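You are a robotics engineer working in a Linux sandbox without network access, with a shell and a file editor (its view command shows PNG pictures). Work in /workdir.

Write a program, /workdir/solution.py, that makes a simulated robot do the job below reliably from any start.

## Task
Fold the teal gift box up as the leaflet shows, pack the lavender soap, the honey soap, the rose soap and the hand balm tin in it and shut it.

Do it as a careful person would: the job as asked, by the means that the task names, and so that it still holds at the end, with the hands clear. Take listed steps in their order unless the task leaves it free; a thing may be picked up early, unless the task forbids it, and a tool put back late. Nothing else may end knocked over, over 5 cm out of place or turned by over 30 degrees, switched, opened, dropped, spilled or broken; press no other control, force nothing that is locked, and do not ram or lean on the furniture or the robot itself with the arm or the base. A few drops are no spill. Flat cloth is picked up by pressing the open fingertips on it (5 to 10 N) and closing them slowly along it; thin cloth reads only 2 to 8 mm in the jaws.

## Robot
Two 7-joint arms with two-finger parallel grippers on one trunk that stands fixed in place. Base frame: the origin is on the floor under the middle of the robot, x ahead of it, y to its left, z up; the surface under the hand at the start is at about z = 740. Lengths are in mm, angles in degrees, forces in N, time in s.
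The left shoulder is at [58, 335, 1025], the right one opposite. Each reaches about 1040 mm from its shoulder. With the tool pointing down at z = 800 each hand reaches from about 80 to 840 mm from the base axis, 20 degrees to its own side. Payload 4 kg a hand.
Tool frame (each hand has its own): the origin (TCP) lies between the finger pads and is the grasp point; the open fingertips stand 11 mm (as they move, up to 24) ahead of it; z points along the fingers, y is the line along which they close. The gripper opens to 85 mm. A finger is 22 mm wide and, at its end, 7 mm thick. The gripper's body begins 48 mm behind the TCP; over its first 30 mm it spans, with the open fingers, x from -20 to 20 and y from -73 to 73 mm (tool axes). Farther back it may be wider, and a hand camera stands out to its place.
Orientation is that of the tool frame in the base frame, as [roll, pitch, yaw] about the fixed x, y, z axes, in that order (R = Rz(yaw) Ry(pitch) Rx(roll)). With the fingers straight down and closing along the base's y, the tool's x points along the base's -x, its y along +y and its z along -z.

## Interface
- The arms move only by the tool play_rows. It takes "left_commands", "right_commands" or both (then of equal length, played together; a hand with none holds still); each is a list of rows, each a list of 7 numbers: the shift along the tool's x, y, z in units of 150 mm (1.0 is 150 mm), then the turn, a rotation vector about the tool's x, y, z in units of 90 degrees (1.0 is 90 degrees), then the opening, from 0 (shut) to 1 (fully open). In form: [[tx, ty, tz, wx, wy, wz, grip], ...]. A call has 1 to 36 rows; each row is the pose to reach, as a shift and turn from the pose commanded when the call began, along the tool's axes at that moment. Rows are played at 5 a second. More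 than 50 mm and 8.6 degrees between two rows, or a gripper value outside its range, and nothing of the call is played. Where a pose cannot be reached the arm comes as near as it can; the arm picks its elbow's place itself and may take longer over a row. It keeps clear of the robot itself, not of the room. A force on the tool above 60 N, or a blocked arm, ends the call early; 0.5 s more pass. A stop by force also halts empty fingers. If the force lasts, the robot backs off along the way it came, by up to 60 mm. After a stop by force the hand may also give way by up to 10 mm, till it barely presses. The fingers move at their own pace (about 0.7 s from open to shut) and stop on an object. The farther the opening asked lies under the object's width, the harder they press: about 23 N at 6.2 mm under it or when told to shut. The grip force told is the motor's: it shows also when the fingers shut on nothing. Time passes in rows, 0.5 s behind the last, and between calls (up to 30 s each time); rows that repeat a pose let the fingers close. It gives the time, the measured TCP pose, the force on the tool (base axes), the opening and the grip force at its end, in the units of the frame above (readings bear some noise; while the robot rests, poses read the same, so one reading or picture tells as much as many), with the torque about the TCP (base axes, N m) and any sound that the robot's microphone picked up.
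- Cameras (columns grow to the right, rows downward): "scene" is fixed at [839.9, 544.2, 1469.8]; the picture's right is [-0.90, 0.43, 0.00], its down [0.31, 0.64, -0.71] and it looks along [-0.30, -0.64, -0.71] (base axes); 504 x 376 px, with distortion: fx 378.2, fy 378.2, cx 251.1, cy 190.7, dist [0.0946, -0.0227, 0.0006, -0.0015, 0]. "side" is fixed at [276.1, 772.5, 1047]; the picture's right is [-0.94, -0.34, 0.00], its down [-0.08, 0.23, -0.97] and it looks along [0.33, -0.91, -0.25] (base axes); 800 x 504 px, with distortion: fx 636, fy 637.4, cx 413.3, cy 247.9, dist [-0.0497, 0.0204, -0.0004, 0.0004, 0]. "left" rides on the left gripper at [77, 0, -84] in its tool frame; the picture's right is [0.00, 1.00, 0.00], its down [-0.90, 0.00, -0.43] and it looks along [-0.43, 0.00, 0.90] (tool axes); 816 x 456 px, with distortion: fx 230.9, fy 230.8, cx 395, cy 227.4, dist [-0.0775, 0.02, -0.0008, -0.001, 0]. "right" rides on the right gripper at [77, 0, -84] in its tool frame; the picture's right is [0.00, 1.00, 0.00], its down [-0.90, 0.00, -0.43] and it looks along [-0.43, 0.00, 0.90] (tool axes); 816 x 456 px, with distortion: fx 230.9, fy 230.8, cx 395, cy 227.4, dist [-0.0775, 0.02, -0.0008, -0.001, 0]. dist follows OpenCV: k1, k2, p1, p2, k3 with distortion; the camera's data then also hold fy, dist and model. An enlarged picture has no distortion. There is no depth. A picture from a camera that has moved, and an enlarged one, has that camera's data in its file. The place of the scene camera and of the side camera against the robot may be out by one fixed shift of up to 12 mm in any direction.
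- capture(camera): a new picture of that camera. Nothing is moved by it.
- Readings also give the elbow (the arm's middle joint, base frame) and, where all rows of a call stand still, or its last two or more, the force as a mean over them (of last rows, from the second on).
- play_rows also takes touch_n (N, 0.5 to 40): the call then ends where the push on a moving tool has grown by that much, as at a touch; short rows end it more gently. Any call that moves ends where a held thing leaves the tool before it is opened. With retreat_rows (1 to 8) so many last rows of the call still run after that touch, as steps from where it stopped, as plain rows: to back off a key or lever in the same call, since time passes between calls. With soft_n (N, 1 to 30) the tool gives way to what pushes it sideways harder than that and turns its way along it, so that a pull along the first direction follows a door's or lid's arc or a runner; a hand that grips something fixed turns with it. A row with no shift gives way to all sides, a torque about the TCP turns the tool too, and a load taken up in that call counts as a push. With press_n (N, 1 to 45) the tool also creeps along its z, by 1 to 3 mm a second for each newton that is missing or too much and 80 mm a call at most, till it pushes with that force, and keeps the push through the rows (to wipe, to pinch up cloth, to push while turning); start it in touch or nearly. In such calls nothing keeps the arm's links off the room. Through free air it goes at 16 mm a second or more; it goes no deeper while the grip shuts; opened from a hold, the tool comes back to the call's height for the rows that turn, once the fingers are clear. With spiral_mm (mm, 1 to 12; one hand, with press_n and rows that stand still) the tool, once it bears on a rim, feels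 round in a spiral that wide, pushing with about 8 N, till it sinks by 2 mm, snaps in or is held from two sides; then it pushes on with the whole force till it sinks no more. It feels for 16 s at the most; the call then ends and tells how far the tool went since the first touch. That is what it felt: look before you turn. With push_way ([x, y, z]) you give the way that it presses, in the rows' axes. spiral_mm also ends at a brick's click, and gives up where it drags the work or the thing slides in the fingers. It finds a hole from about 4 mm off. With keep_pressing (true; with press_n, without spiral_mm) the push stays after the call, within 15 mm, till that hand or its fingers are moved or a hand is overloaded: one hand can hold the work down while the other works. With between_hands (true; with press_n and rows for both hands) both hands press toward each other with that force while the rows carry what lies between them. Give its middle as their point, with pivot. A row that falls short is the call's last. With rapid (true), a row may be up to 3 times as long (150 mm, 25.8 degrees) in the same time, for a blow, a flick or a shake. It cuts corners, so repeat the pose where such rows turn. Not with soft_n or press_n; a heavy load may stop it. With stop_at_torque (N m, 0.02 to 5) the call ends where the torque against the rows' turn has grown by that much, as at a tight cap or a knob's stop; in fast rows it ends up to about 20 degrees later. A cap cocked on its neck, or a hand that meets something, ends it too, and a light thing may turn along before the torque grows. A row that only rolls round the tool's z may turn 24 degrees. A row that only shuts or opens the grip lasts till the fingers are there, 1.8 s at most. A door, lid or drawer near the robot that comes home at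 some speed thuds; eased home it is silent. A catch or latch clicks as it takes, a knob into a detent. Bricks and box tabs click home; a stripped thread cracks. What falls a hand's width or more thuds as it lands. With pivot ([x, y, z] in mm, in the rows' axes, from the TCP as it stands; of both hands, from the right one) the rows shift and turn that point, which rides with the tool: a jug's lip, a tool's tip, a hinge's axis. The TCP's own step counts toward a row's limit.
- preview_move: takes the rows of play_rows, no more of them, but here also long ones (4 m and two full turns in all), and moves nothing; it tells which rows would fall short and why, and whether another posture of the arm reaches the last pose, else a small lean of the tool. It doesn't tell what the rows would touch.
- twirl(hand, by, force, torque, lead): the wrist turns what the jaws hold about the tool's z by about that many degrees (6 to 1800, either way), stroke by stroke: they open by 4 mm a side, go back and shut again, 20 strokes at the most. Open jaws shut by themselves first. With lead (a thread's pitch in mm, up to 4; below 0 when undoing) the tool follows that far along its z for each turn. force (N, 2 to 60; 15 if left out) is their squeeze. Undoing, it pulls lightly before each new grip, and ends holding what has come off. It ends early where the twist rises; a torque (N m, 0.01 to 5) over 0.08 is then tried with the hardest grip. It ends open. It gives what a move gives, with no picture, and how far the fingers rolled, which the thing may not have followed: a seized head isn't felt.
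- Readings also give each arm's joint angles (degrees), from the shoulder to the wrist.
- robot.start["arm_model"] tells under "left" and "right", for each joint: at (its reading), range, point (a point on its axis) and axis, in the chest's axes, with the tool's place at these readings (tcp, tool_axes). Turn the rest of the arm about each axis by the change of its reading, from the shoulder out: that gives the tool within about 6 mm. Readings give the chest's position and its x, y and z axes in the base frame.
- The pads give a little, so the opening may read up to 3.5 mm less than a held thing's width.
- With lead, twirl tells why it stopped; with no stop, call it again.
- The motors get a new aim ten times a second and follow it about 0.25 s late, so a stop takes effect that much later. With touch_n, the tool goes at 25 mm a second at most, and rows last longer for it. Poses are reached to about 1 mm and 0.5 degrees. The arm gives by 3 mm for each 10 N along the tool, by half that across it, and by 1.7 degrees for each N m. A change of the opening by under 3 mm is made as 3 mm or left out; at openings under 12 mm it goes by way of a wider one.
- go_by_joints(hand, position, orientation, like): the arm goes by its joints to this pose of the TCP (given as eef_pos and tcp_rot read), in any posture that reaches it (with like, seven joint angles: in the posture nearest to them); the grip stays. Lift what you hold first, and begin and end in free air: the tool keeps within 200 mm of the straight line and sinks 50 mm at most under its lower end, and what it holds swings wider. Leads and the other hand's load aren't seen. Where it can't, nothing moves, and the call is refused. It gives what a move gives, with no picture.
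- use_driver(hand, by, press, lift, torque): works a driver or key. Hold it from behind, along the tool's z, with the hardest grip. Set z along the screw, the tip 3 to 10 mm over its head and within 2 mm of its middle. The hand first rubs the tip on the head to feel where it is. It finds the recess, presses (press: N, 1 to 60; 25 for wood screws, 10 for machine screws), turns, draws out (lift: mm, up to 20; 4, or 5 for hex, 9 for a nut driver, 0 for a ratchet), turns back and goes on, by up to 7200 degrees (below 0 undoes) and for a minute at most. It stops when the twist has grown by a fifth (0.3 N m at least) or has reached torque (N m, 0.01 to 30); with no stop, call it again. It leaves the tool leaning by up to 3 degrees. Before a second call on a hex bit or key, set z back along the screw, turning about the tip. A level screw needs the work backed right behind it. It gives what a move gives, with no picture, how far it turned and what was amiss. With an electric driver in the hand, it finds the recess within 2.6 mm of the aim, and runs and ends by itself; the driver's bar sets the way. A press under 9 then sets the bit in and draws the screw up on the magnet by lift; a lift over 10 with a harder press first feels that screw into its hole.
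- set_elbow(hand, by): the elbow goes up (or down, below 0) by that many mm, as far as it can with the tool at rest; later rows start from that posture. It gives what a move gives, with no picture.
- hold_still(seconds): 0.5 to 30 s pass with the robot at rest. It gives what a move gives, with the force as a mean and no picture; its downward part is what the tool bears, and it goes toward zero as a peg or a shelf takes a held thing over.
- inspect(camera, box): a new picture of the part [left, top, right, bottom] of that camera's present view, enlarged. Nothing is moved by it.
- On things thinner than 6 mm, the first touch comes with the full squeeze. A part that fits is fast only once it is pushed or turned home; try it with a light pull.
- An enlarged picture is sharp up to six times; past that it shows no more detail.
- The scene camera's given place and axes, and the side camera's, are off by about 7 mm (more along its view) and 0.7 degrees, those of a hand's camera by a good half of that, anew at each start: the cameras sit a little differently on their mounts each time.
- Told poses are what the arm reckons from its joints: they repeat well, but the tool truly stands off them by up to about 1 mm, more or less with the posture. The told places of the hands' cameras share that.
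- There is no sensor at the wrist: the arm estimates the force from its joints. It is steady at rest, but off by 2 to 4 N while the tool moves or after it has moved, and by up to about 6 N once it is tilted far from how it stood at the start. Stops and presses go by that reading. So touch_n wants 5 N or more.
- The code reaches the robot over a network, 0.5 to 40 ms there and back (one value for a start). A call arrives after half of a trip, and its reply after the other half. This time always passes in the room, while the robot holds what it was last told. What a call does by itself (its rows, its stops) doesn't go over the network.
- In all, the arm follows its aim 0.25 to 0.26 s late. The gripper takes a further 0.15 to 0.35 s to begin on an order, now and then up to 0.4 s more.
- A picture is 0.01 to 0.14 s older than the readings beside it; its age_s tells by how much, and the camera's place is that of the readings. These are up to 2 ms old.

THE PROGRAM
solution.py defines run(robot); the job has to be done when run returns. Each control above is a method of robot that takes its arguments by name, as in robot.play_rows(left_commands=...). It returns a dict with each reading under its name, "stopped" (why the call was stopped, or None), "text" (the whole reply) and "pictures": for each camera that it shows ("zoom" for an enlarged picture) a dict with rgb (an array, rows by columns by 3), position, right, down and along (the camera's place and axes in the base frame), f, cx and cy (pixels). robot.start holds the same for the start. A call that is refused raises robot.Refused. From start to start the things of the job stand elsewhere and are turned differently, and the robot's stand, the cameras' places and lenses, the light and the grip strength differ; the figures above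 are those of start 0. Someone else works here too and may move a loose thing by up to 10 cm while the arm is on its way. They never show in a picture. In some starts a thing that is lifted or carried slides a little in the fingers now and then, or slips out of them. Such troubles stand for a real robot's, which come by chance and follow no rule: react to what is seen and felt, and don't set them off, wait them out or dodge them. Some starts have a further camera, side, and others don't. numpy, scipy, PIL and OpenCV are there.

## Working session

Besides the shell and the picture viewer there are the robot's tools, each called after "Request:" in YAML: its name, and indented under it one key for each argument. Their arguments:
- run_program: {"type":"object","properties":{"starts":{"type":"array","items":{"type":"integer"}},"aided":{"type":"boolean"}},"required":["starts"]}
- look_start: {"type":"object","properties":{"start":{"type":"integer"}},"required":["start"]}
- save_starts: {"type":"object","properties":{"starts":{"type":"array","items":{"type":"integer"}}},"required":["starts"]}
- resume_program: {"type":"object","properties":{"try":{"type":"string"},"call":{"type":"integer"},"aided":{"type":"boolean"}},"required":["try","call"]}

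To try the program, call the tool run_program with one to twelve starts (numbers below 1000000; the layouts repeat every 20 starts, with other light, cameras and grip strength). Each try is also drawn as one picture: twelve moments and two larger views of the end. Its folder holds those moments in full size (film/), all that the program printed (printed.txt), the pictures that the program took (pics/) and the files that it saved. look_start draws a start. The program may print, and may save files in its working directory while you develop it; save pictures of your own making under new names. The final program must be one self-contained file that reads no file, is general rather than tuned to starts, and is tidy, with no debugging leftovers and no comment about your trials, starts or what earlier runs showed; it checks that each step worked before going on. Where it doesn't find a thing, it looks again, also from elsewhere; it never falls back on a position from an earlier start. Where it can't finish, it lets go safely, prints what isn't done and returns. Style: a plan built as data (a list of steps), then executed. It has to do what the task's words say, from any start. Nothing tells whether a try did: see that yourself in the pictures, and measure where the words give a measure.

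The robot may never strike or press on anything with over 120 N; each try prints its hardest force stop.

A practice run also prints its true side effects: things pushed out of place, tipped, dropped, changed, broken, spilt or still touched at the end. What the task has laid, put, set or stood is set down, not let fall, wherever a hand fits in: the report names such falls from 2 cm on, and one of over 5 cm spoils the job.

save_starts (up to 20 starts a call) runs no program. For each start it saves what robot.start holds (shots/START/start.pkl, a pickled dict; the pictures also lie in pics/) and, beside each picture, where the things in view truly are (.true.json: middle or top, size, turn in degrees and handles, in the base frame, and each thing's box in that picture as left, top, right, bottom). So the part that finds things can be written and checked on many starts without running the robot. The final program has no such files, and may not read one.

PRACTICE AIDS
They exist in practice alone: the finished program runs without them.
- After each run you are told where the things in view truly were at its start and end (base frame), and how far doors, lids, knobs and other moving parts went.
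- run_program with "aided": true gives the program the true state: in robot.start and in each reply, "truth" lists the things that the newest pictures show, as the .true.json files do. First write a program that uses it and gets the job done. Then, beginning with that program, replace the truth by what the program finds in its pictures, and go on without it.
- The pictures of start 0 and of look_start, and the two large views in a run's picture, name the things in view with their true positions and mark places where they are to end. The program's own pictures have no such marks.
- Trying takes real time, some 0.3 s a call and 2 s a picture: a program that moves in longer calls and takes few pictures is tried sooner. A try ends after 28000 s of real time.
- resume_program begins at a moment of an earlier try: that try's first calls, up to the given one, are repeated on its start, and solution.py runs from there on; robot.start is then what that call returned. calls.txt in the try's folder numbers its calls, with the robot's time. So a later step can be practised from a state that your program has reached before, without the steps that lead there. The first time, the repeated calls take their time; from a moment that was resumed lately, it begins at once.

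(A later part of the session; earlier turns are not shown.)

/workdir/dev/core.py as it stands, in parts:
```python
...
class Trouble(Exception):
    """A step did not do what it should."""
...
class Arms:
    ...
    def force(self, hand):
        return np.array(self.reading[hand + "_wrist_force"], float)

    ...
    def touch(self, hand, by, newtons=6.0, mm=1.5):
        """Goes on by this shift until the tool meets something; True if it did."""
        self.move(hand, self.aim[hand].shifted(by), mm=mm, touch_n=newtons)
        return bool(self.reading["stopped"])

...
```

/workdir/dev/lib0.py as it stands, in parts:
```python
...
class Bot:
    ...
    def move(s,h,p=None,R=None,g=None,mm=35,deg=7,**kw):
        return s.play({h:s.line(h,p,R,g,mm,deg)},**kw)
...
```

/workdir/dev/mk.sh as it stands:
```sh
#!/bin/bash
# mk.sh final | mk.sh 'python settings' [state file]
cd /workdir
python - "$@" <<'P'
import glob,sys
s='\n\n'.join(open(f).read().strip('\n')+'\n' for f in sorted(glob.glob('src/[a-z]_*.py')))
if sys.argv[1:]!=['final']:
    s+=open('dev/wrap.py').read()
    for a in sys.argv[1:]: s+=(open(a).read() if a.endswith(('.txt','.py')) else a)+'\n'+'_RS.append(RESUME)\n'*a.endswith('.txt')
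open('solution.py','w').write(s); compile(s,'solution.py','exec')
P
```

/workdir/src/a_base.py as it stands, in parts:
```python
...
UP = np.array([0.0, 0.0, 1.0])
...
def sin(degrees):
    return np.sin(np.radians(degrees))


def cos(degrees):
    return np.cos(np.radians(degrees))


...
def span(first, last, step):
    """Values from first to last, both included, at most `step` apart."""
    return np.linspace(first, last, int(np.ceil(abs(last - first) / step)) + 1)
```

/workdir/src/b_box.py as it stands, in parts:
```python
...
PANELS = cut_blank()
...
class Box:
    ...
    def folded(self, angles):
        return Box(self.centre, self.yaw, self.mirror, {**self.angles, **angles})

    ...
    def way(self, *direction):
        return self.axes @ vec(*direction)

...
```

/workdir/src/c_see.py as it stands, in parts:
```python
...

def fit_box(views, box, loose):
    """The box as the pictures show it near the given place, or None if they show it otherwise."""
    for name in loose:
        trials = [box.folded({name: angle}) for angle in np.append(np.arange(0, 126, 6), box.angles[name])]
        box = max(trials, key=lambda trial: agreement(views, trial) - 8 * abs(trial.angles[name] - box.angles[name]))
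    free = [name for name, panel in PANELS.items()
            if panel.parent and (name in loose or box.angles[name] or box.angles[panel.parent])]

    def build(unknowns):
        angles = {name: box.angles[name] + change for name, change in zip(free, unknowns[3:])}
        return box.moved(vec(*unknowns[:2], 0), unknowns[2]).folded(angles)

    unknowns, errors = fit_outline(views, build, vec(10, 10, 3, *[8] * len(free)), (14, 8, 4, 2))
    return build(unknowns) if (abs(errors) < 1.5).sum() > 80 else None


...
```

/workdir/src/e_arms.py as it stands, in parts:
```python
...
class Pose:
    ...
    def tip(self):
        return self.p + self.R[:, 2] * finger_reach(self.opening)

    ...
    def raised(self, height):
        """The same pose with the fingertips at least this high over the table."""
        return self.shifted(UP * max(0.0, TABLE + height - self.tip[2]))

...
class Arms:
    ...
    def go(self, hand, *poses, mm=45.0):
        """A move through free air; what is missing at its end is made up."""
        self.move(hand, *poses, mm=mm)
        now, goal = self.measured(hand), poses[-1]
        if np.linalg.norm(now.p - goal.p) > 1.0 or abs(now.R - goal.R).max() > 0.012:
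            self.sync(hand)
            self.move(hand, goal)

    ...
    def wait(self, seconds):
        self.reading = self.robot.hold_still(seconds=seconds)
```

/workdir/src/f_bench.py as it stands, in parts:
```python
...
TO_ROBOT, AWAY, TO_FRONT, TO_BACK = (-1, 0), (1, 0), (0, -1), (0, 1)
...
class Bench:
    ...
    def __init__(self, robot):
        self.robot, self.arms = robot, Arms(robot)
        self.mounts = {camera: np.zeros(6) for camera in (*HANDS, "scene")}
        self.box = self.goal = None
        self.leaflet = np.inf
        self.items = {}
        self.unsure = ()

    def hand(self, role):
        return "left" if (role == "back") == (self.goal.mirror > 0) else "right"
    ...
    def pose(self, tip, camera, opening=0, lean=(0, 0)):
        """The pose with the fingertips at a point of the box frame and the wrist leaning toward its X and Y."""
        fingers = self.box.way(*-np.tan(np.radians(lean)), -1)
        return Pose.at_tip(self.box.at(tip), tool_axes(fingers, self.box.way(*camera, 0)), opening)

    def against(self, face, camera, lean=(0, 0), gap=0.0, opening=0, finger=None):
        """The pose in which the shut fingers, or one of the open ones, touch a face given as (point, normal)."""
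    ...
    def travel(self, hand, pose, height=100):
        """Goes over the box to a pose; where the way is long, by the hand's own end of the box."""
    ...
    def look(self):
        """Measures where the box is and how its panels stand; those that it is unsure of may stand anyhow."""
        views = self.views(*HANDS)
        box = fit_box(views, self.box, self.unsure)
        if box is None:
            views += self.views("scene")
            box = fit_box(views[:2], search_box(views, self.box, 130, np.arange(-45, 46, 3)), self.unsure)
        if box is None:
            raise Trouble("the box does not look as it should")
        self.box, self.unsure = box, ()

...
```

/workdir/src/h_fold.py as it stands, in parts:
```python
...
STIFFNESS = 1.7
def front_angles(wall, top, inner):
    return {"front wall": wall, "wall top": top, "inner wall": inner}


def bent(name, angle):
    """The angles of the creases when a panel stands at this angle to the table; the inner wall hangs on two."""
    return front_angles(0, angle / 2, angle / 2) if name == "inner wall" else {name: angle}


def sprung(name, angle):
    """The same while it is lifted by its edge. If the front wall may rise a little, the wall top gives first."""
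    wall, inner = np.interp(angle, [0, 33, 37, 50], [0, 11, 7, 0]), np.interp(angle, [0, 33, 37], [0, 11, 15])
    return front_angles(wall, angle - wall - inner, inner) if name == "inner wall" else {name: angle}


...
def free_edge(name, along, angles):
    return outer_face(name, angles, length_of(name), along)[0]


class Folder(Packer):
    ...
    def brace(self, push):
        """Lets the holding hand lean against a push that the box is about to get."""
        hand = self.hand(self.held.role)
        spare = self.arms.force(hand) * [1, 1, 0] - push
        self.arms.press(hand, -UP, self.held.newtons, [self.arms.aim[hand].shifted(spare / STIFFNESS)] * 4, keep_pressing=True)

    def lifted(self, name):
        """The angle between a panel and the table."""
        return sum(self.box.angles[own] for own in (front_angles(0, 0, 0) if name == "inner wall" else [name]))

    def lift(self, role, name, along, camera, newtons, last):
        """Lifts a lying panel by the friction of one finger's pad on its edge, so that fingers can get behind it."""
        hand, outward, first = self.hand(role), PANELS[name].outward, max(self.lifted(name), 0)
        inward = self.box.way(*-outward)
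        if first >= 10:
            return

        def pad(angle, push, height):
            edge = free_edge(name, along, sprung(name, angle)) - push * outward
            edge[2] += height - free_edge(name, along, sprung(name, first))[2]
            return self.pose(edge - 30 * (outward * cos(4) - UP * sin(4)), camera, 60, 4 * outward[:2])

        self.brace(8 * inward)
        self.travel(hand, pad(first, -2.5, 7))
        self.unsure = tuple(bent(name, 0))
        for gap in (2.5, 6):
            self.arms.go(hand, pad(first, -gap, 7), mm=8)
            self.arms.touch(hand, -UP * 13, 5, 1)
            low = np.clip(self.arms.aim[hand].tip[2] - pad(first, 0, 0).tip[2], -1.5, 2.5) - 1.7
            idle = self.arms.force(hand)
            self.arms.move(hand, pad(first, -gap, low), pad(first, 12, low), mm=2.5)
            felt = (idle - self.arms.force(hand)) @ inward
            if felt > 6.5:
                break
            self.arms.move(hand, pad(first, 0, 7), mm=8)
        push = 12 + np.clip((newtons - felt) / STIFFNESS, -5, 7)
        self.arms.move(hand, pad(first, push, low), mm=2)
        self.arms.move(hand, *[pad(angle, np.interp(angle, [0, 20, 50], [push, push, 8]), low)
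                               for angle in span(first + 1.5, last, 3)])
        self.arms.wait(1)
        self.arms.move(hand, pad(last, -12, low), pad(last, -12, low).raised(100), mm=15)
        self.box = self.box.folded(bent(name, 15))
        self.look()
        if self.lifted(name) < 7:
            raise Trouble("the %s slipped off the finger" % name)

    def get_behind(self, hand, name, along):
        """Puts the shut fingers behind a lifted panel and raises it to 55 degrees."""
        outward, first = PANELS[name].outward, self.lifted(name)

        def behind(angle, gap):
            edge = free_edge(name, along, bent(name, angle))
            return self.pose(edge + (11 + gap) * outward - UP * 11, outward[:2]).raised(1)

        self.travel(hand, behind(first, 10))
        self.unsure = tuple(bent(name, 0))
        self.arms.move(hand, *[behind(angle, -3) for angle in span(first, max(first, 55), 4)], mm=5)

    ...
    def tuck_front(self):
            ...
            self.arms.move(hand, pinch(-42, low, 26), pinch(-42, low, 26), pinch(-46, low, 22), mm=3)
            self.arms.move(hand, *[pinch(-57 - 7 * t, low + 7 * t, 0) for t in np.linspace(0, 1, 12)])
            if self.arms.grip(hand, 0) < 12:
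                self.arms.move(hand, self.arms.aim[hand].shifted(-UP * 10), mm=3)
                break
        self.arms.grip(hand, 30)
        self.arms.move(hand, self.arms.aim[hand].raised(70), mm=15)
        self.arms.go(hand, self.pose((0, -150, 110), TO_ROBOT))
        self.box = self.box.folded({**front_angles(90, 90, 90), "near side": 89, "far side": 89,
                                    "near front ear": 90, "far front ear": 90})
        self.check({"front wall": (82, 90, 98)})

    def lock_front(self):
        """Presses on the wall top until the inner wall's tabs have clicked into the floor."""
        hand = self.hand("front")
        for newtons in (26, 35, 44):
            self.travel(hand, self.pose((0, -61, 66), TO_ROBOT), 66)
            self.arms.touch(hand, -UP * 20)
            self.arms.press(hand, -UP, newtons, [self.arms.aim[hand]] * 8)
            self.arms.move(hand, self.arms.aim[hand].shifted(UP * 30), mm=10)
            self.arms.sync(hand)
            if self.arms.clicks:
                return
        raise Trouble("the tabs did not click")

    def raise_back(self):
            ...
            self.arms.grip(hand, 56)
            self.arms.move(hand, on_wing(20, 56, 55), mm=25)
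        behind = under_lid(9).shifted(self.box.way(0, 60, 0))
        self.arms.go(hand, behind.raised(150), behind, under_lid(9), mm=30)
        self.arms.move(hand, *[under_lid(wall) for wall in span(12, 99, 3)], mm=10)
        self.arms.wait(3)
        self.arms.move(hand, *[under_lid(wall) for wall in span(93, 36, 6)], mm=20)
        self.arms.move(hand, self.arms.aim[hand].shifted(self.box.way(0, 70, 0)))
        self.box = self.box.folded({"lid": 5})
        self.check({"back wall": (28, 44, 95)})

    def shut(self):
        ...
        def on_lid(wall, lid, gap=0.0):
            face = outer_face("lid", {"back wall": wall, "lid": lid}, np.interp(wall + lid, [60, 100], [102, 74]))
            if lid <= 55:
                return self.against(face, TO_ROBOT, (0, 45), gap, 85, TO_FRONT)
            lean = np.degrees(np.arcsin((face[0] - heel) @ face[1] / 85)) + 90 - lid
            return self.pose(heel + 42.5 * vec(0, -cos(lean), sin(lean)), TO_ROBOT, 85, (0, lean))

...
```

```bash
cd /workdir && python - <<'P'
import re
s=open('src/h_fold.py').read()
a=s.index("    def lift(self, role"); b=s.index("    def get_behind")
s=s[:a]+'''    def lift(self, role, name, along, camera, newtons, last):
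        """Lifts a lying panel by the friction of one finger's pad on its edge, so that fingers can get behind it."""
        hand, outward = self.hand(role), PANELS[name].outward
        inward = self.box.way(*-outward)

        def pad(angle, push, height):
            edge = free_edge(name, along, sprung(name, angle)) - push * outward
            edge[2] += height - free_edge(name, along, sprung(name, first))[2]
            return self.pose(edge - 30 * (outward * cos(6) - UP * sin(6)), camera, 60, 6 * outward[:2])

        if self.lifted(name) >= 10:
            return
        for gap, off_table in ((4, 0.3), (7, -3)):
            first = max(self.lifted(name), 0)
            self.brace(8 * inward)
            self.travel(hand, pad(first, -gap, 7))
            self.unsure = tuple(bent(name, 0))
            self.arms.touch(hand, -UP * 13, 5, 1)
            level = self.arms.aim[hand].tip[2] - pad(first, 0, 0).tip[2]
            low = min(level, 2.5) - 1.7 if level > -2.5 else off_table
            self.arms.go(hand, pad(first, -gap, low))
            idle = self.arms.force(hand)
            self.arms.move(hand, pad(first, 12, low), mm=2.5)
            felt = (idle - self.arms.force(hand)) @ inward
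            push = 12 + np.clip((newtons - felt) / STIFFNESS, -5, 7)
            self.arms.move(hand, pad(first, push, low), mm=2)
            self.arms.move(hand, *[pad(angle, np.interp(angle, [0, 20, 50], [push, push, 8]), low)
                                   for angle in span(first + 1.5, last, 3)])
            self.arms.wait(1)
            self.arms.move(hand, pad(last, -12, low), pad(last, -12, low).raised(100), mm=15)
            self.box = self.box.folded(bent(name, 15))
            self.look()
            if self.lifted(name) >= 7:
                return
        raise Trouble("the %s slipped off the finger" % name)

'''+s[b:]
s=s.replace("self.arms.go(hand, pad(first, -gap, low))","self.arms.move(hand, pad(first, -gap, low))")
s=s.replace('''        self.box = self.box.folded({**front_angles(90, 90, 90), "near side": 89, "far side": 89,
                                    "near front ear": 90, "far front ear": 90})
''','''        self.box = self.box.folded(LOCKED)
''')
s=s.replace('''            if self.arms.clicks:
                return
''','''            if self.arms.clicks:
                self.box, self.firm = self.box.folded(LOCKED), tuple(LOCKED)
                return
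''')
s=s.replace('''def bent(name''','''LOCKED = {**front_angles(89.5, 89.5, 90), "near side": 89.5, "far side": 89.5, "near front ear": 90, "far front ear": 90}


def bent(name''')
s=s.replace('''        self.box = self.box.folded({"lid": 5})
''','''        self.box, self.firm = self.box.folded({"lid": 2}), (*LOCKED, "lid")
''')
s=s.replace("return self.against(face, TO_ROBOT, (0, 45), gap, 85, TO_FRONT)","return self.against(face, TO_ROBOT, (0, 45), gap, 85, TO_FRONT).raised(42)")
open('src/h_fold.py','w').write(s)
s=open('src/c_see.py').read()
s=s.replace("def fit_box(views, box, loose):","def fit_box(views, box, loose, firm):")
s=s.replace('''            if panel.parent and (name in loose or box.angles[name] or box.angles[panel.parent])]''','''            if name in loose or panel.parent and name not in firm and (box.angles[name] or box.angles[panel.parent])]''')
open('src/c_see.py','w').write(s)
s=open('src/f_bench.py').read()
s=s.replace("self.unsure = ()\n\n    def hand","self.unsure = self.firm = ()\n\n    def hand")
s=s.replace("fit_box(views, self.box, self.unsure)","fit_box(views, self.box, self.unsure, self.firm)")
s=s.replace("np.arange(-45, 46, 3)), self.unsure)","np.arange(-45, 46, 3)), self.unsure, self.firm)")
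open('src/f_bench.py','w').write(s)
P
grep -n "firm" src/*.py; dev/mk.sh 'VERBOSE_STEPS=(4,5,10,16,17,20)' && echo built
```

```text
src/c_see.py:171:def fit_box(views, box, loose, firm):
src/c_see.py:177:            if name in loose or panel.parent and name not in firm and (box.angles[name] or box.angles[panel.parent])]
src/f_bench.py:17:        self.unsure = self.firm = ()
src/f_bench.py:106:        box = fit_box(views, self.box, self.unsure, self.firm)
src/f_bench.py:109:            box = fit_box(views[:2], search_box(views, self.box, 130, np.arange(-45, 46, 3)), self.unsure, self.firm)
src/h_fold.py:247:                self.box, self.firm = self.box.folded(LOCKED), tuple(LOCKED)
src/h_fold.py:281:        self.box, self.firm = self.box.folded({"lid": 2}), (*LOCKED, "lid")
built
```

Request:
run_program:
  starts: [0,11,12,13,14,15,16,17]
  aided: true

```text
start 0: the program ran to its end; ended at 806 s after 432 calls; force stops 0; side effects: none; picture: runs/062_start0/film.png
truly, at the start (base frame, mm): teal gift box middle [562.0, -71.0, 741.0], turned 8.0 degrees; lavender soap middle [534.0, 323.0, 750.0], turned 78.0 degrees; teal gift box inside top [561.0, -69.0, 743.0], turned 8.0 degrees; honey soap middle [711.0, 193.0, 750.0], turned 38.0 degrees; rose soap middle [530.0, -406.0, 750.0], turned -140.0 degrees; hand balm tin middle [633.0, -309.0, 749.0], turned 16.0 degrees; teal gift box lid flap middle [525.0, 184.0, 741.0], turned to 0.0 degrees (shut 90.0, open 0.0); teal gift box lid middle [537.0, 104.0, 741.0], turned to -0.0 degrees (shut 90.0, open 0.0); teal gift box left lid wing middle [423.0, 90.0, 741.0], turned to 0.0 degrees (shut 90.0, open 0.0); teal gift box right lid wing middle [650.0, 123.0, 741.0], turned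 to 0.0 degrees (shut 90.0, open 0.0); teal gift box back wall middle [549.0, 19.0, 741.0], turned to -0.0 degrees (shut 90.0, open 0.0); teal gift box left back ear middle [425.0, 1.0, 741.0], turned to 0.0 degrees (shut 90.0, open 0.0); teal gift box left front ear middle [450.0, -180.0, 741.0], turned to -0.0 degrees (shut 90.0, open 0.0); teal gift box right back ear middle [673.0, 36.0, 741.0], turned to 0.0 degrees (shut 90.0, open 0.0); teal gift box inner wall middle [582.0, -214.0, 741.0], turned to -0.0 degrees (shut 90.0, open 0.0); teal gift box wall top middle [578.0, -188.0, 741.0], turned to -0.0 degrees (shut 90.0, open 0.0)
truly, at the end (base frame, mm): teal gift box middle [522.0, -40.0, 741.0], turned 1.0 degrees; lavender soap middle [477.0, -12.0, 753.0], turned 1.0 degrees; teal gift box inside top [522.0, -38.0, 743.0], turned 1.0 degrees; honey soap middle [566.0, -10.0, 753.0], turned 1.0 degrees; rose soap middle [479.0, -65.0, 753.0], turned -179.0 degrees; hand balm tin middle [567.0, -63.0, 752.0], turned 2.0 degrees; teal gift box lid middle [522.0, -33.0, 788.0], turned to 93.5 degrees (shut 90.0, open 0.0); teal gift box back wall middle [521.0, 28.0, 766.0], turned to 87.4 degrees (shut 90.0, open 0.0); teal gift box wall top middle [524.0, -103.0, 790.0], turned to 88.5 degrees (shut 90.0, open 0.0); teal gift box left back ear middle [446.0, 22.0, 766.0], turned to 89.4 degrees (shut 90.0, open 0.0); teal gift box right back ear middle [596.0, 25.0, 766.0], turned to 89.4 degrees (shut 90.0, open 0.0); teal gift box front wall middle [524.0, -107.0, 766.0], turned to 89.4 degrees (shut 90.0, open 0.0); teal gift box inner wall middle [523.0, -100.0, 766.0], turned to 90.7 degrees (shut 90.0, open 0.0); teal gift box lid flap middle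 [523.0, -95.0, 768.0], turned to 86.1 degrees (shut 90.0, open 0.0); teal gift box left lid wing middle [425.0, -38.0, 771.0], turned to 89.4 degrees (shut 90.0, open 0.0); teal gift box right lid wing middle [619.0, -33.0, 771.0], turned to 89.8 degrees (shut 90.0, open 0.0)
truly, parts that move: teal gift box lid flap turns from 90 (shut) to 0 (open) degrees: 0 at the start, 0 to 105.7 on the way, 86.1 at the end; teal gift box lid turns from 90 (shut) to 0 (open) degrees: -0 at the start, -0.5 to 93.5 on the way, 93.5 at the end; teal gift box left lid wing turns from 90 (shut) to 0 (open) degrees: 0 at the start, 0 to 154.3 on the way, 89.4 at the end; teal gift box right lid wing turns from 90 (shut) to 0 (open) degrees: 0 at the start, 0 to 155.4 on the way, 89.8 at the end; teal gift box back wall turns from 90 (shut) to 0 (open) degrees: -0 at the start, -0.1 to 90.5 on the way, 87.4 at the end; teal gift box left back ear turns from 90 (shut) to 0 (open) degrees: 0 at the start, -46.5 to 146 on the way, 89.4 at the end; teal gift box left front ear turns from 90 (shut) to 0 (open) degrees: -0 at the start, -46.6 to 139.2 on the way, 89.6 at the end; teal gift box right back ear turns from 90 (shut) to 0 (open) degrees: 0 at the start, -26.3 to 146.6 on the way, 89.4 at the end
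Could not make room for the box: a move was cut short: stopped in row 14 (left hand): the held thing left the tool; the commanded pose is now the measured one.
   ^ step 1 call #17
Could not pack the honey soap: the honey soap is not in the fingers.
   ^ step 24 call #335
Done: the box is folded, packed and shut.

start 11: the program ran to its end; ended at 683 s after 380 calls; force stops 0; side effects: none; picture: runs/062_start11/film.png
truly, at the start (base frame, mm): teal gift box middle [475.0, -38.0, 741.0], turned -8.0 degrees; lavender soap middle [614.0, 245.0, 750.0], turned 155.0 degrees; teal gift box inside top [475.0, -36.0, 743.0], turned -8.0 degrees; honey soap middle [389.0, 302.0, 750.0], turned -169.0 degrees; rose soap middle [671.0, -442.0, 750.0], turned -81.0 degrees; hand balm tin middle [582.0, -352.0, 749.0], turned -134.0 degrees; teal gift box lid flap middle [512.0, 217.0, 741.0], turned to 0.0 degrees (shut 90.0, open 0.0); teal gift box inner wall middle [454.0, -181.0, 741.0], turned to -0.0 degrees (shut 90.0, open 0.0); teal gift box lid middle [500.0, 137.0, 741.0], turned to -0.0 degrees (shut 90.0, open 0.0); teal gift box wall top middle [458.0, -155.0, 741.0], turned to -0.0 degrees (shut 90.0, open 0.0); teal gift box front wall middle [462.0, -127.0, 741.0], turned to -0.0 degrees (shut 90.0, open 0.0); teal gift box left lid wing middle [387.0, 156.0, 741.0], turned to 0.0 degrees (shut 90.0, open 0.0); teal gift box right lid wing middle [614.0, 123.0, 741.0], turned to 0.0 degrees (shut 90.0, open 0.0); teal gift box right front ear middle [586.0, -147.0, 741.0], turned to -0.0 degrees (shut 90.0, open 0.0); teal gift box back wall middle [488.0, 52.0, 741.0], turned to -0.0 degrees (shut 90.0, open 0.0); teal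 gift box left front ear middle [338.0, -111.0, 741.0], turned to -0.0 degrees (shut 90.0, open 0.0)
truly, at the end (base frame, mm): teal gift box middle [426.0, -35.0, 741.0], turned -2.0 degrees; lavender soap middle [383.0, -6.0, 753.0], turned 177.0 degrees; teal gift box inside top [426.0, -34.0, 743.0], turned -2.0 degrees; honey soap middle [470.0, -11.0, 753.0], turned 177.0 degrees; rose soap middle [671.0, -442.0, 750.0], turned -81.0 degrees; hand balm tin middle [582.0, -352.0, 749.0], turned -134.0 degrees; teal gift box lid flap middle [434.0, 154.0, 879.0], turned to 50.6 degrees (shut 90.0, open 0.0); teal gift box lid middle [432.0, 111.0, 817.0], turned to 0.6 degrees (shut 90.0, open 0.0); teal gift box right lid wing middle [529.0, 97.0, 832.0], turned to 90.1 degrees (shut 90.0, open 0.0); teal gift box left lid wing middle [334.0, 105.0, 832.0], turned to 88.2 degrees (shut 90.0, open 0.0); teal gift box back wall middle [430.0, 49.0, 758.0], turned to 43.0 degrees (shut 90.0, open 0.0); teal gift box right back ear middle [504.0, 27.0, 766.0], turned to 85.5 degrees (shut 90.0, open 0.0); teal gift box left back ear middle [354.0, 33.0, 766.0], turned to 85.4 degrees (shut 90.0, open 0.0); leaflet middle [768.0, -122.0, 873.0], turned -98.0 degrees; teal gift box right side middle [528.0, -40.0, 766.0], turned to 89.1 degrees (shut 90.0, open 0.0); teal gift box left side middle [324.0, -31.0, 766.0], turned to 89.1 degrees (shut 90.0, open 0.0)
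truly, parts that move: teal gift box lid flap turns from 90 (shut) to 0 (open) degrees: 0 at the start, 0 to 96.7 on the way, 50.6 at the end; teal gift box inner wall turns from 90 (shut) to 0 (open) degrees: -0 at the start, -0.5 to 109.2 on the way, 89.8 at the end; teal gift box lid turns from 90 (shut) to 0 (open) degrees: -0 at the start, -0.4 to 12.2 on the way, 0.6 at the end; teal gift box wall top turns from 90 (shut) to 0 (open) degrees: -0 at the start, -0 to 98.3 on the way, 89.3 at the end; teal gift box front wall turns from 90 (shut) to 0 (open) degrees: -0 at the start, -0 to 92.3 on the way, 89.4 at the end; teal gift box left lid wing turns from 90 (shut) to 0 (open) degrees: 0 at the start, 0 to 151.6 on the way, 88.2 at the end; teal gift box right lid wing turns from 90 (shut) to 0 (open) degrees: 0 at the start, 0 to 154 on the way, 90.1 at the end; teal gift box right front ear turns from 90 (shut) to 0 (open) degrees: -0 at the start, -27.9 to 138.5 on the way, 89.6 at the end
Could not make room for the box: the lavender soap is not in the fingers.
   ^ step 1 call #16
Could not pack the lavender soap: a move was cut short: stopped in row 14 (left hand): the held thing left the tool; the commanded pose is now the measured one.
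   ^ step 23 call #298
Could not pack the rose soap: a move was cut short: out of reach.
   ^ step 25 call #352
Could not pack the rose soap: a move was cut short: out of reach.
   ^ step 25 call #359
Could not pack the rose soap: a move was cut short: out of reach.
   ^ step 25 call #366
Could not pack the rose soap: a move was cut short: out of reach.
   ^ step 25 call #373
Could not take the hands away: a move was cut short: out of reach.
   ^ step 25 call #379
Not done: pack the rose soap; pack the hand balm tin; shut the lid.

start 12: the program ran to its end; ended at 752 s after 396 calls; force stops 0; side effects: none; picture: runs/062_start12/film.png
truly, at the start (base frame, mm): teal gift box middle [561.0, 47.0, 741.0], turned -37.0 degrees; lavender soap middle [407.0, 320.0, 750.0], turned 152.0 degrees; teal gift box inside top [562.0, 48.0, 743.0], turned -37.0 degrees; honey soap middle [521.0, 372.0, 750.0], turned 141.0 degrees; rose soap middle [448.0, -347.0, 750.0], turned 158.0 degrees; hand balm tin middle [571.0, -295.0, 749.0], turned -21.0 degrees; teal gift box left back ear middle [514.0, 194.0, 741.0], turned to 0.0 degrees (shut 90.0, open 0.0); teal gift box left lid wing middle [576.0, 259.0, 741.0], turned to 0.0 degrees (shut 90.0, open 0.0); teal gift box left side middle [460.0, 122.0, 741.0], turned to 0.0 degrees (shut 90.0, open 0.0); teal gift box inner wall middle [475.0, -70.0, 741.0], turned to -0.0 degrees (shut 90.0, open 0.0); teal gift box right front ear middle [607.0, -102.0, 741.0], turned to -0.0 degrees (shut 90.0, open 0.0); teal gift box wall top middle [491.0, -48.0, 741.0], turned to -0.0 degrees (shut 90.0, open 0.0); teal gift box back wall middle [615.0, 120.0, 741.0], turned to -0.0 degrees (shut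 90.0, open 0.0); teal gift box front wall middle [507.0, -26.0, 741.0], turned to -0.0 degrees (shut 90.0, open 0.0); teal gift box lid middle [666.0, 188.0, 741.0], turned to -0.0 degrees (shut 90.0, open 0.0); teal gift box left front ear middle [405.0, 48.0, 741.0], turned to -0.0 degrees (shut 90.0, open 0.0)
truly, at the end (base frame, mm): teal gift box middle [514.0, -31.0, 741.0], turned -2.0 degrees; lavender soap middle [471.0, -1.0, 753.0], turned 178.0 degrees; teal gift box inside top [514.0, -30.0, 743.0], turned -2.0 degrees; honey soap middle [559.0, -5.0, 753.0], turned 177.0 degrees; rose soap middle [469.0, -54.0, 753.0], turned 178.0 degrees; hand balm tin middle [557.0, -56.0, 752.0], turned -38.0 degrees; teal gift box lid middle [514.0, -24.0, 788.0], turned to 93.6 degrees (shut 90.0, open 0.0); teal gift box back wall middle [516.0, 36.0, 766.0], turned to 87.4 degrees (shut 90.0, open 0.0); teal gift box right back ear middle [590.0, 29.0, 766.0], turned to 89.4 degrees (shut 90.0, open 0.0); teal gift box wall top middle [511.0, -95.0, 790.0], turned to 89.4 degrees (shut 90.0, open 0.0); teal gift box left back ear middle [441.0, 35.0, 766.0], turned to 89.4 degrees (shut 90.0, open 0.0); teal gift box front wall middle [511.0, -98.0, 766.0], turned to 89.4 degrees (shut 90.0, open 0.0); teal gift box right lid wing middle [611.0, -30.0, 770.0], turned to 88.6 degrees (shut 90.0, open 0.0); teal gift box inner wall middle [511.0, -91.0, 766.0], turned to 89.7 degrees (shut 90.0, open 0.0); teal gift box lid flap middle [512.0, -87.0, 767.0], turned to 86.0 degrees (shut 90.0, open 0.0); teal gift box left lid wing middle [416.0, -23.0, 770.0], turned to 89.0 degrees (shut 90.0, open 0.0)
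truly, parts that move: teal gift box left back ear turns from 90 (shut) to 0 (open) degrees: 0 at the start, -40.4 to 145.8 on the way, 89.4 at the end; teal gift box left lid wing turns from 90 (shut) to 0 (open) degrees: 0 at the start, 0 to 154.1 on the way, 89 at the end; teal gift box left side turns from 90 (shut) to 0 (open) degrees: 0 at the start, 0 to 149.3 on the way, 89.2 at the end; teal gift box inner wall turns from 90 (shut) to 0 (open) degrees: -0 at the start, -1 to 109.3 on the way, 89.7 at the end; teal gift box right front ear turns from 90 (shut) to 0 (open) degrees: -0 at the start, -27.3 to 138.6 on the way, 89.6 at the end; teal gift box wall top turns from 90 (shut) to 0 (open) degrees: -0 at the start, -0 to 98.4 on the way, 89.4 at the end; teal gift box back wall turns from 90 (shut) to 0 (open) degrees: -0 at the start, -0.1 to 90.5 on the way, 87.4 at the end; teal gift box front wall turns from 90 (shut) to 0 (open) degrees: -0 at the start, -0 to 92.7 on the way, 89.4 at the end
Done: the box is folded, packed and shut.

start 13: the program ran to its end; ended at 771 s after 420 calls; force stops 0; side effects: none; picture: runs/062_start13/film.png
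truly, at the start (base frame, mm): teal gift box middle [495.0, 46.0, 741.0], turned 10.0 degrees; lavender soap middle [506.0, 527.0, 750.0], turned -81.0 degrees; teal gift box inside top [495.0, 47.0, 743.0], turned 10.0 degrees; honey soap middle [448.0, 419.0, 750.0], turned -7.0 degrees; rose soap middle [607.0, -203.0, 750.0], turned -88.0 degrees; hand balm tin middle [490.0, -190.0, 749.0], turned -120.0 degrees; teal gift box lid flap middle [449.0, 299.0, 741.0], turned to 0.0 degrees (shut 90.0, open 0.0); teal gift box inner wall middle [521.0, -97.0, 741.0], turned to -0.0 degrees (shut 90.0, open 0.0); teal gift box wall top middle [516.0, -71.0, 741.0], turned to -0.0 degrees (shut 90.0, open 0.0); teal gift box front wall middle [512.0, -44.0, 741.0], turned to -0.0 degrees (shut 90.0, open 0.0); teal gift box right lid wing middle [576.0, 242.0, 741.0], turned to 0.0 degrees (shut 90.0, open 0.0); teal gift box lid middle [464.0, 219.0, 741.0], turned to -0.0 degrees (shut 90.0, open 0.0); teal gift box right front ear middle [635.0, -23.0, 741.0], turned to -0.0 degrees (shut 90.0, open 0.0); teal gift box left front ear middle [388.0, -68.0, 741.0], turned to -0.0 degrees (shut 90.0, open 0.0); teal gift box right side middle [619.0, 68.0, 741.0], turned to 0.0 degrees (shut 90.0, open 0.0); teal gift box left lid wing middle [350.0, 201.0, 741.0], turned to 0.0 degrees (shut 90.0, open 0.0)
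truly, at the end (base frame, mm): teal gift box middle [519.0, -21.0, 741.0], turned 3.0 degrees; lavender soap middle [474.0, 6.0, 753.0], turned 2.0 degrees; teal gift box inside top [519.0, -20.0, 743.0], turned 3.0 degrees; honey soap middle [562.0, 9.0, 753.0], turned 1.0 degrees; rose soap middle [477.0, -46.0, 753.0], turned -178.0 degrees; hand balm tin middle [564.0, -43.0, 752.0], turned -72.0 degrees; teal gift box lid middle [519.0, -14.0, 789.0], turned to 93.1 degrees (shut 90.0, open 0.0); teal gift box back wall middle [516.0, 46.0, 766.0], turned to 87.4 degrees (shut 90.0, open 0.0); teal gift box wall top middle [522.0, -85.0, 790.0], turned to 89.3 degrees (shut 90.0, open 0.0); teal gift box left back ear middle [441.0, 39.0, 766.0], turned to 89.4 degrees (shut 90.0, open 0.0); teal gift box right back ear middle [591.0, 46.0, 766.0], turned to 89.4 degrees (shut 90.0, open 0.0); teal gift box front wall middle [522.0, -88.0, 766.0], turned to 89.4 degrees (shut 90.0, open 0.0); teal gift box lid flap middle [522.0, -77.0, 769.0], turned to 86.5 degrees (shut 90.0, open 0.0); teal gift box inner wall middle [522.0, -81.0, 766.0], turned to 89.8 degrees (shut 90.0, open 0.0); teal gift box left lid wing middle [422.0, -21.0, 771.0], turned to 88.8 degrees (shut 90.0, open 0.0); teal gift box right lid wing middle [616.0, -12.0, 771.0], turned to 89.4 degrees (shut 90.0, open 0.0)
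truly, parts that move: teal gift box lid flap turns from 90 (shut) to 0 (open) degrees: 0 at the start, 0 to 106.5 on the way, 86.5 at the end; teal gift box inner wall turns from 90 (shut) to 0 (open) degrees: -0 at the start, -0.5 to 109.1 on the way, 89.8 at the end; teal gift box wall top turns from 90 (shut) to 0 (open) degrees: -0 at the start, -0 to 97.9 on the way, 89.3 at the end; teal gift box front wall turns from 90 (shut) to 0 (open) degrees: -0 at the start, -0 to 92.8 on the way, 89.4 at the end; teal gift box right lid wing turns from 90 (shut) to 0 (open) degrees: 0 at the start, 0 to 154.4 on the way, 89.4 at the end; teal gift box lid turns from 90 (shut) to 0 (open) degrees: -0 at the start, -0.4 to 93.1 on the way, 93.1 at the end; teal gift box right front ear turns from 90 (shut) to 0 (open) degrees: -0 at the start, -25.4 to 138.6 on the way, 89.6 at the end; teal gift box left front ear turns from 90 (shut) to 0 (open) degrees: -0 at the start, -38.3 to 139.8 on the way, 89.6 at the end
Could not pack the lavender soap: a move was cut short: stopped in row 3 (left hand): the held thing left the tool; the commanded pose is now the measured one.
   ^ step 23 call #286
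Could not pack the hand balm tin: a move was cut short: stopped in row 4 (right hand): the held thing left the tool; the commanded pose is now the measured one.
   ^ step 26 call #362
Done: the box is folded, packed and shut.

start 14: the program ran to its end; ended at 745 s after 388 calls; force stops 0; side effects: none; picture: runs/062_start14/film.png
truly, at the start (base frame, mm): teal gift box middle [543.0, -25.0, 741.0], turned -152.0 degrees; lavender soap middle [460.0, 347.0, 750.0], turned 74.0 degrees; teal gift box inside top [543.0, -27.0, 743.0], turned -152.0 degrees; honey soap middle [599.0, 211.0, 750.0], turned 55.0 degrees; rose soap middle [466.0, -416.0, 750.0], turned 85.0 degrees; hand balm tin middle [671.0, -437.0, 749.0], turned 138.0 degrees; teal gift box inner wall middle [475.0, 103.0, 741.0], turned to -0.0 degrees (shut 90.0, open 0.0); teal gift box wall top middle [487.0, 79.0, 741.0], turned to -0.0 degrees (shut 90.0, open 0.0); teal gift box front wall middle [500.0, 55.0, 741.0], turned to -0.0 degrees (shut 90.0, open 0.0); teal gift box right lid wing middle [525.0, -237.0, 741.0], turned to 0.0 degrees (shut 90.0, open 0.0); teal gift box right front ear middle [388.0, -2.0, 741.0], turned to -0.0 degrees (shut 90.0, open 0.0); teal gift box right back ear middle [474.0, -164.0, 741.0], turned to 0.0 degrees (shut 90.0, open 0.0); teal gift box left front ear middle [610.0, 115.0, 741.0], turned to -0.0 degrees (shut 90.0, open 0.0); teal gift box right side middle [431.0, -84.0, 741.0], turned to 0.0 degrees (shut 90.0, open 0.0); teal gift box lid middle [625.0, -181.0, 741.0], turned to -0.0 degrees (shut 90.0, open 0.0); teal gift box lid flap middle [663.0, -253.0, 741.0], turned to 0.0 degrees (shut 90.0,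 open 0.0)
truly, at the end (base frame, mm): teal gift box middle [520.0, 30.0, 741.0], turned -179.0 degrees; lavender soap middle [477.0, 54.0, 753.0], turned 2.0 degrees; teal gift box inside top [520.0, 29.0, 743.0], turned -179.0 degrees; honey soap middle [564.0, 56.0, 753.0], turned 2.0 degrees; rose soap middle [478.0, 1.0, 753.0], turned 2.0 degrees; hand balm tin middle [566.0, 3.0, 752.0], turned 125.0 degrees; teal gift box lid middle [520.0, 23.0, 788.0], turned to 93.7 degrees (shut 90.0, open 0.0); teal gift box back wall middle [522.0, -37.0, 766.0], turned to 87.4 degrees (shut 90.0, open 0.0); teal gift box wall top middle [519.0, 94.0, 790.0], turned to 89.6 degrees (shut 90.0, open 0.0); teal gift box left back ear middle [596.0, -31.0, 766.0], turned to 89.4 degrees (shut 90.0, open 0.0); teal gift box right back ear middle [447.0, -35.0, 766.0], turned to 89.4 degrees (shut 90.0, open 0.0); teal gift box front wall middle [519.0, 97.0, 766.0], turned to 89.4 degrees (shut 90.0, open 0.0); teal gift box inner wall middle [519.0, 90.0, 766.0], turned to 89.6 degrees (shut 90.0, open 0.0); teal gift box left lid wing middle [618.0, 28.0, 770.0], turned to 89.2 degrees (shut 90.0, open 0.0); teal gift box lid flap middle [519.0, 86.0, 767.0], turned to 85.9 degrees (shut 90.0, open 0.0); teal gift box right lid wing middle [423.0, 23.0, 770.0], turned to 89.8 degrees (shut 90.0, open 0.0)
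truly, parts that move: teal gift box inner wall turns from 90 (shut) to 0 (open) degrees: -0 at the start, -0.7 to 109.4 on the way, 89.6 at the end; teal gift box wall top turns from 90 (shut) to 0 (open) degrees: -0 at the start, -0 to 97.1 on the way, 89.6 at the end; teal gift box front wall turns from 90 (shut) to 0 (open) degrees: -0 at the start, -0 to 92.5 on the way, 89.4 at the end; teal gift box right lid wing turns from 90 (shut) to 0 (open) degrees: 0 at the start, 0 to 155.1 on the way, 89.8 at the end; teal gift box right front ear turns from 90 (shut) to 0 (open) degrees: -0 at the start, -43 to 138.9 on the way, 89.6 at the end; teal gift box right back ear turns from 90 (shut) to 0 (open) degrees: 0 at the start, -43 to 144.9 on the way, 89.4 at the end; teal gift box left front ear turns from 90 (shut) to 0 (open) degrees: -0 at the start, -25 to 139.4 on the way, 89.6 at the end; teal gift box right side turns from 90 (shut) to 0 (open) degrees: 0 at the start, 0 to 150.4 on the way, 89.2 at the end
Done: the box is folded, packed and shut.

start 15: the program ran to its end; ended at 758 s after 396 calls; force stops 0; side effects: none; picture: runs/062_start15/film.png
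truly, at the start (base frame, mm): teal gift box middle [610.0, 14.0, 741.0], turned 24.0 degrees; lavender soap middle [501.0, 346.0, 750.0], turned -5.0 degrees; teal gift box inside top [609.0, 15.0, 743.0], turned 24.0 degrees; honey soap middle [631.0, 357.0, 750.0], turned 121.0 degrees; rose soap middle [670.0, -286.0, 750.0], turned 56.0 degrees; hand balm tin middle [540.0, -270.0, 749.0], turned 128.0 degrees; teal gift box lid flap middle [506.0, 249.0, 741.0], turned to 0.0 degrees (shut 90.0, open 0.0); teal gift box left front ear middle [533.0, -122.0, 741.0], turned to -0.0 degrees (shut 90.0, open 0.0); teal gift box lid middle [538.0, 175.0, 741.0], turned to -0.0 degrees (shut 90.0, open 0.0); teal gift box right lid wing middle [642.0, 224.0, 741.0], turned to 0.0 degrees (shut 90.0, open 0.0); teal gift box left side middle [495.0, -37.0, 741.0], turned to 0.0 degrees (shut 90.0, open 0.0); teal gift box wall top middle [658.0, -94.0, 741.0], turned to -0.0 degrees (shut 90.0, open 0.0); teal gift box front wall middle [647.0, -69.0, 741.0], turned to -0.0 degrees (shut 90.0, open 0.0); teal gift box inner wall middle [669.0, -119.0, 741.0], turned to -0.0 degrees (shut 90.0, open 0.0); teal gift box left lid wing middle [432.0, 131.0, 741.0], turned to 0.0 degrees (shut 90.0, open 0.0); teal gift box back wall middle [573.0, 97.0, 741.0], turned to -0.0 degrees (shut 90.0, open 0.0)
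truly, at the end (base frame, mm): teal gift box middle [529.0, -31.0, 741.0], turned 3.0 degrees; lavender soap middle [486.0, -8.0, 753.0], turned 3.0 degrees; teal gift box inside top [529.0, -30.0, 743.0], turned 3.0 degrees; honey soap middle [574.0, -1.0, 753.0], turned -177.0 degrees; rose soap middle [488.0, -58.0, 753.0], turned 4.0 degrees; hand balm tin middle [576.0, -54.0, 752.0], turned -169.0 degrees; teal gift box lid middle [529.0, -24.0, 789.0], turned to 92.8 degrees (shut 90.0, open 0.0); teal gift box back wall middle [525.0, 36.0, 766.0], turned to 87.3 degrees (shut 90.0, open 0.0); teal gift box wall top middle [533.0, -95.0, 790.0], turned to 89.4 degrees (shut 90.0, open 0.0); teal gift box right back ear middle [600.0, 36.0, 766.0], turned to 89.4 degrees (shut 90.0, open 0.0); teal gift box left back ear middle [451.0, 27.0, 766.0], turned to 89.4 degrees (shut 90.0, open 0.0); teal gift box front wall middle [533.0, -98.0, 766.0], turned to 89.4 degrees (shut 90.0, open 0.0); teal gift box lid flap middle [533.0, -87.0, 770.0], turned to 86.8 degrees (shut 90.0, open 0.0); teal gift box inner wall middle [533.0, -91.0, 766.0], turned to 89.8 degrees (shut 90.0, open 0.0); teal gift box right lid wing middle [626.0, -21.0, 771.0], turned to 88.8 degrees (shut 90.0, open 0.0); teal gift box left lid wing middle [432.0, -33.0, 771.0], turned to 88.2 degrees (shut 90.0, open 0.0)
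truly, parts that move: teal gift box lid flap turns from 90 (shut) to 0 (open) degrees: 0 at the start, 0 to 104.7 on the way, 86.8 at the end; teal gift box left front ear turns from 90 (shut) to 0 (open) degrees: -0 at the start, -35.8 to 137.9 on the way, 89.6 at the end; teal gift box lid turns from 90 (shut) to 0 (open) degrees: -0 at the start, -0.5 to 92.8 on the way, 92.8 at the end; teal gift box right lid wing turns from 90 (shut) to 0 (open) degrees: 0 at the start, 0 to 153.9 on the way, 88.8 at the end; teal gift box left side turns from 90 (shut) to 0 (open) degrees: 0 at the start, 0 to 148.6 on the way, 89.2 at the end; teal gift box wall top turns from 90 (shut) to 0 (open) degrees: -0 at the start, -0 to 97.3 on the way, 89.4 at the end; teal gift box front wall turns from 90 (shut) to 0 (open) degrees: -0 at the start, -0 to 91.8 on the way, 89.4 at the end; teal gift box inner wall turns from 90 (shut) to 0 (open) degrees: -0 at the start, -0 to 109.3 on the way, 89.8 at the end
Done: the box is folded, packed and shut.

start 16: the program ran to its end; ended at 609 s after 320 calls; force stops 0; side effects: none; picture: runs/062_start16/film.png
truly, at the start (base frame, mm): teal gift box middle [549.0, -119.0, 741.0], turned -38.0 degrees; lavender soap middle [465.0, 185.0, 750.0], turned 31.0 degrees; teal gift box inside top [550.0, -117.0, 743.0], turned -38.0 degrees; honey soap middle [757.0, 285.0, 750.0], turned 80.0 degrees; rose soap middle [634.0, -410.0, 750.0], turned 106.0 degrees; hand balm tin middle [774.0, -456.0, 749.0], turned 140.0 degrees; teal gift box left lid wing middle [568.0, 93.0, 741.0], turned to 0.0 degrees (shut 90.0, open 0.0); teal gift box left back ear middle [505.0, 29.0, 741.0], turned to 0.0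 degrees (shut 90.0, open 0.0); teal gift box right front ear middle [593.0, -268.0, 741.0], turned to -0.0 degrees (shut 90.0, open 0.0); teal gift box inner wall middle [461.0, -234.0, 741.0], turned to -0.0 degrees (shut 90.0, open 0.0); teal gift box lid middle [657.0, 21.0, 741.0], turned to -0.0 degrees (shut 90.0, open 0.0); teal gift box lid flap middle [706.0, 85.0, 741.0], turned to 0.0 degrees (shut 90.0, open 0.0); teal gift box wall top middle [477.0, -212.0, 741.0], turned to -0.0 degrees (shut 90.0, open 0.0); teal gift box left side middle [450.0, -42.0, 741.0], turned to 0.0 degrees (shut 90.0, open 0.0); teal gift box back wall middle [605.0, -47.0, 741.0], turned to -0.0 degrees (shut 90.0, open 0.0); teal gift box front wall middle [494.0, -191.0, 741.0], turned to -0.0 degrees (shut 90.0, open 0.0)
truly, at the end (base frame, mm): teal gift box middle [522.0, -29.0, 741.0], turned -2.0 degrees; lavender soap middle [479.0, 4.0, 753.0], turned -2.0 degrees; teal gift box inside top [522.0, -27.0, 743.0], turned -2.0 degrees; honey soap middle [757.0, 285.0, 750.0], turned 80.0 degrees; rose soap middle [634.0, -410.0, 750.0], turned 106.0 degrees; hand balm tin middle [774.0, -456.0, 749.0], turned 140.0 degrees; teal gift box right lid wing middle [624.0, 104.0, 832.0], turned to 89.8 degrees (shut 90.0, open 0.0); teal gift box wall top middle [519.0, -92.0, 790.0], turned to 89.3 degrees (shut 90.0, open 0.0); teal gift box front wall middle [519.0, -95.0, 766.0], turned to 89.4 degrees (shut 90.0, open 0.0); teal gift box inner wall middle [519.0, -88.0, 766.0], turned to 89.8 degrees (shut 90.0, open 0.0); leaflet middle [946.0, 27.0, 873.0], turned -104.0 degrees; teal gift box left front ear middle [446.0, -89.0, 766.0], turned to 89.6 degrees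 (shut 90.0, open 0.0); teal gift box right front ear middle [591.0, -95.0, 766.0], turned to 89.6 degrees (shut 90.0, open 0.0); teal gift box lid flap middle [529.0, 161.0, 879.0], turned to 50.3 degrees (shut 90.0, open 0.0); teal gift box lid middle [528.0, 118.0, 817.0], turned to 0.6 degrees (shut 90.0, open 0.0); teal gift box right back ear middle [599.0, 33.0, 765.0], turned to 86.4 degrees (shut 90.0, open 0.0)
truly, parts that move: teal gift box left lid wing turns from 90 (shut) to 0 (open) degrees: 0 at the start, 0 to 155.5 on the way, 90.6 at the end; teal gift box left back ear turns from 90 (shut) to 0 (open) degrees: 0 at the start, -33.8 to 145.1 on the way, 85.4 at the end; teal gift box right front ear turns from 90 (shut) to 0 (open) degrees: -0 at the start, -24.4 to 139.6 on the way, 89.6 at the end; teal gift box inner wall turns from 90 (shut) to 0 (open) degrees: -0 at the start, -0 to 109.4 on the way, 89.8 at the end; teal gift box lid turns from 90 (shut) to 0 (open) degrees: -0 at the start, -0.5 to 12.7 on the way, 0.6 at the end; teal gift box lid flap turns from 90 (shut) to 0 (open) degrees: 0 at the start, 0 to 95.8 on the way, 50.3 at the end; teal gift box wall top turns from 90 (shut) to 0 (open) degrees: -0 at the start, -0.1 to 98.1 on the way, 89.3 at the end; teal gift box left side turns from 90 (shut) to 0 (open) degrees: 0 at the start, 0 to 148.2 on the way, 89.1 at the end
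Could not pack the honey soap: a move was cut short: out of reach.
   ^ step 24 call #291
Could not pack the honey soap: a move was cut short: out of reach.
   ^ step 24 call #298
Could not pack the honey soap: a move was cut short: out of reach.
   ^ step 24 call #305
Could not pack the honey soap: a move was cut short: out of reach.
   ^ step 24 call #313
Could not take the hands away: a move was cut short: out of reach.
   ^ step 24 call #319
Not done: pack the honey soap; pack the rose soap; pack the hand balm tin; shut the lid.

start 17: the program ran to its end; ended at 732 s after 401 calls; force stops 0; side effects: none; picture: runs/062_start17/film.png
truly, at the start (base frame, mm): teal gift box middle [546.0, -70.0, 741.0], turned 17.0 degrees; lavender soap middle [590.0, 228.0, 750.0], turned 111.0 degrees; teal gift box inside top [546.0, -68.0, 743.0], turned 17.0 degrees; honey soap middle [492.0, 371.0, 750.0], turned -87.0 degrees; rose soap middle [371.0, -356.0, 750.0], turned 130.0 degrees; hand balm tin middle [546.0, -320.0, 749.0], turned -60.0 degrees; teal gift box lid flap middle [472.0, 177.0, 741.0], turned to 0.0 degrees (shut 90.0, open 0.0); teal gift box lid middle [495.0, 99.0, 741.0], turned to -0.0 degrees (shut 90.0, open 0.0); teal gift box right lid wing middle [605.0, 135.0, 741.0], turned to 0.0 degrees (shut 90.0, open 0.0); teal gift box left front ear middle [452.0, -194.0, 741.0], turned to -0.0 degrees (shut 90.0, open 0.0); teal gift box left lid wing middle [385.0, 69.0, 741.0], turned to 0.0 degrees (shut 90.0, open 0.0); teal gift box back wall middle [520.0, 17.0, 741.0], turned to -0.0 degrees (shut 90.0, open 0.0); teal gift box right back ear middle [640.0, 53.0, 741.0], turned to 0.0 degrees (shut 90.0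, open 0.0); teal gift box inner wall middle [588.0, -209.0, 741.0], turned to -0.0 degrees (shut 90.0, open 0.0); teal gift box wall top middle [580.0, -183.0, 741.0], turned to -0.0 degrees (shut 90.0, open 0.0); teal gift box front wall middle [572.0, -157.0, 741.0], turned to -0.0 degrees (shut 90.0, open 0.0)
truly, at the end (base frame, mm): teal gift box middle [481.0, -39.0, 741.0], turned 1.0 degrees; lavender soap middle [437.0, -9.0, 753.0], turned -179.0 degrees; teal gift box inside top [481.0, -38.0, 743.0], turned 1.0 degrees; honey soap middle [525.0, -10.0, 753.0], turned 1.0 degrees; rose soap middle [438.0, -65.0, 753.0], turned -179.0 degrees; hand balm tin middle [526.0, -61.0, 752.0], turned -75.0 degrees; teal gift box lid middle [481.0, -32.0, 788.0], turned to 93.7 degrees (shut 90.0, open 0.0); teal gift box back wall middle [479.0, 28.0, 766.0], turned to 87.4 degrees (shut 90.0, open 0.0); teal gift box wall top middle [482.0, -103.0, 790.0], turned to 89.9 degrees (shut 90.0, open 0.0); teal gift box right back ear middle [554.0, 26.0, 766.0], turned to 89.4 degrees (shut 90.0, open 0.0); teal gift box left back ear middle [405.0, 22.0, 766.0], turned to 89.4 degrees (shut 90.0, open 0.0); teal gift box front wall middle [482.0, -106.0, 766.0], turned to 89.4 degrees (shut 90.0, open 0.0); teal gift box inner wall middle [482.0, -99.0, 766.0], turned to 89.3 degrees (shut 90.0, open 0.0); teal gift box lid flap middle [482.0, -95.0, 767.0], turned to 85.9 degrees (shut 90.0, open 0.0); teal gift box right lid wing middle [578.0, -33.0, 770.0], turned to 89.4 degrees (shut 90.0, open 0.0); teal gift box left lid wing middle [384.0, -37.0, 770.0], turned to 89.1 degrees (shut 90.0, open 0.0)
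truly, parts that move: teal gift box lid flap turns from 90 (shut) to 0 (open) degrees: 0 at the start, 0 to 105.9 on the way, 85.9 at the end; teal gift box lid turns from 90 (shut) to 0 (open) degrees: -0 at the start, -0.5 to 93.7 on the way, 93.7 at the end; teal gift box right lid wing turns from 90 (shut) to 0 (open) degrees: 0 at the start, 0 to 154.5 on the way, 89.4 at the end; teal gift box left front ear turns from 90 (shut) to 0 (open) degrees: -0 at the start, -44.8 to 138.8 on the way, 89.6 at the end; teal gift box left lid wing turns from 90 (shut) to 0 (open) degrees: 0 at the start, 0 to 153.9 on the way, 89.1 at the end; teal gift box back wall turns from 90 (shut) to 0 (open) degrees: -0 at the start, -0.1 to 90.5 on the way, 87.4 at the end; teal gift box right back ear turns from 90 (shut) to 0 (open) degrees: 0 at the start, -38.1 to 146 on the way, 89.4 at the end; teal gift box inner wall turns from 90 (shut) to 0 (open) degrees: -0 at the start, -0 to 109.1 on the way, 89.3 at the end
Could not pack the hand balm tin: the hand balm tin is not in the fingers.
   ^ step 26 call #348
Done: the box is folded, packed and shut.
```

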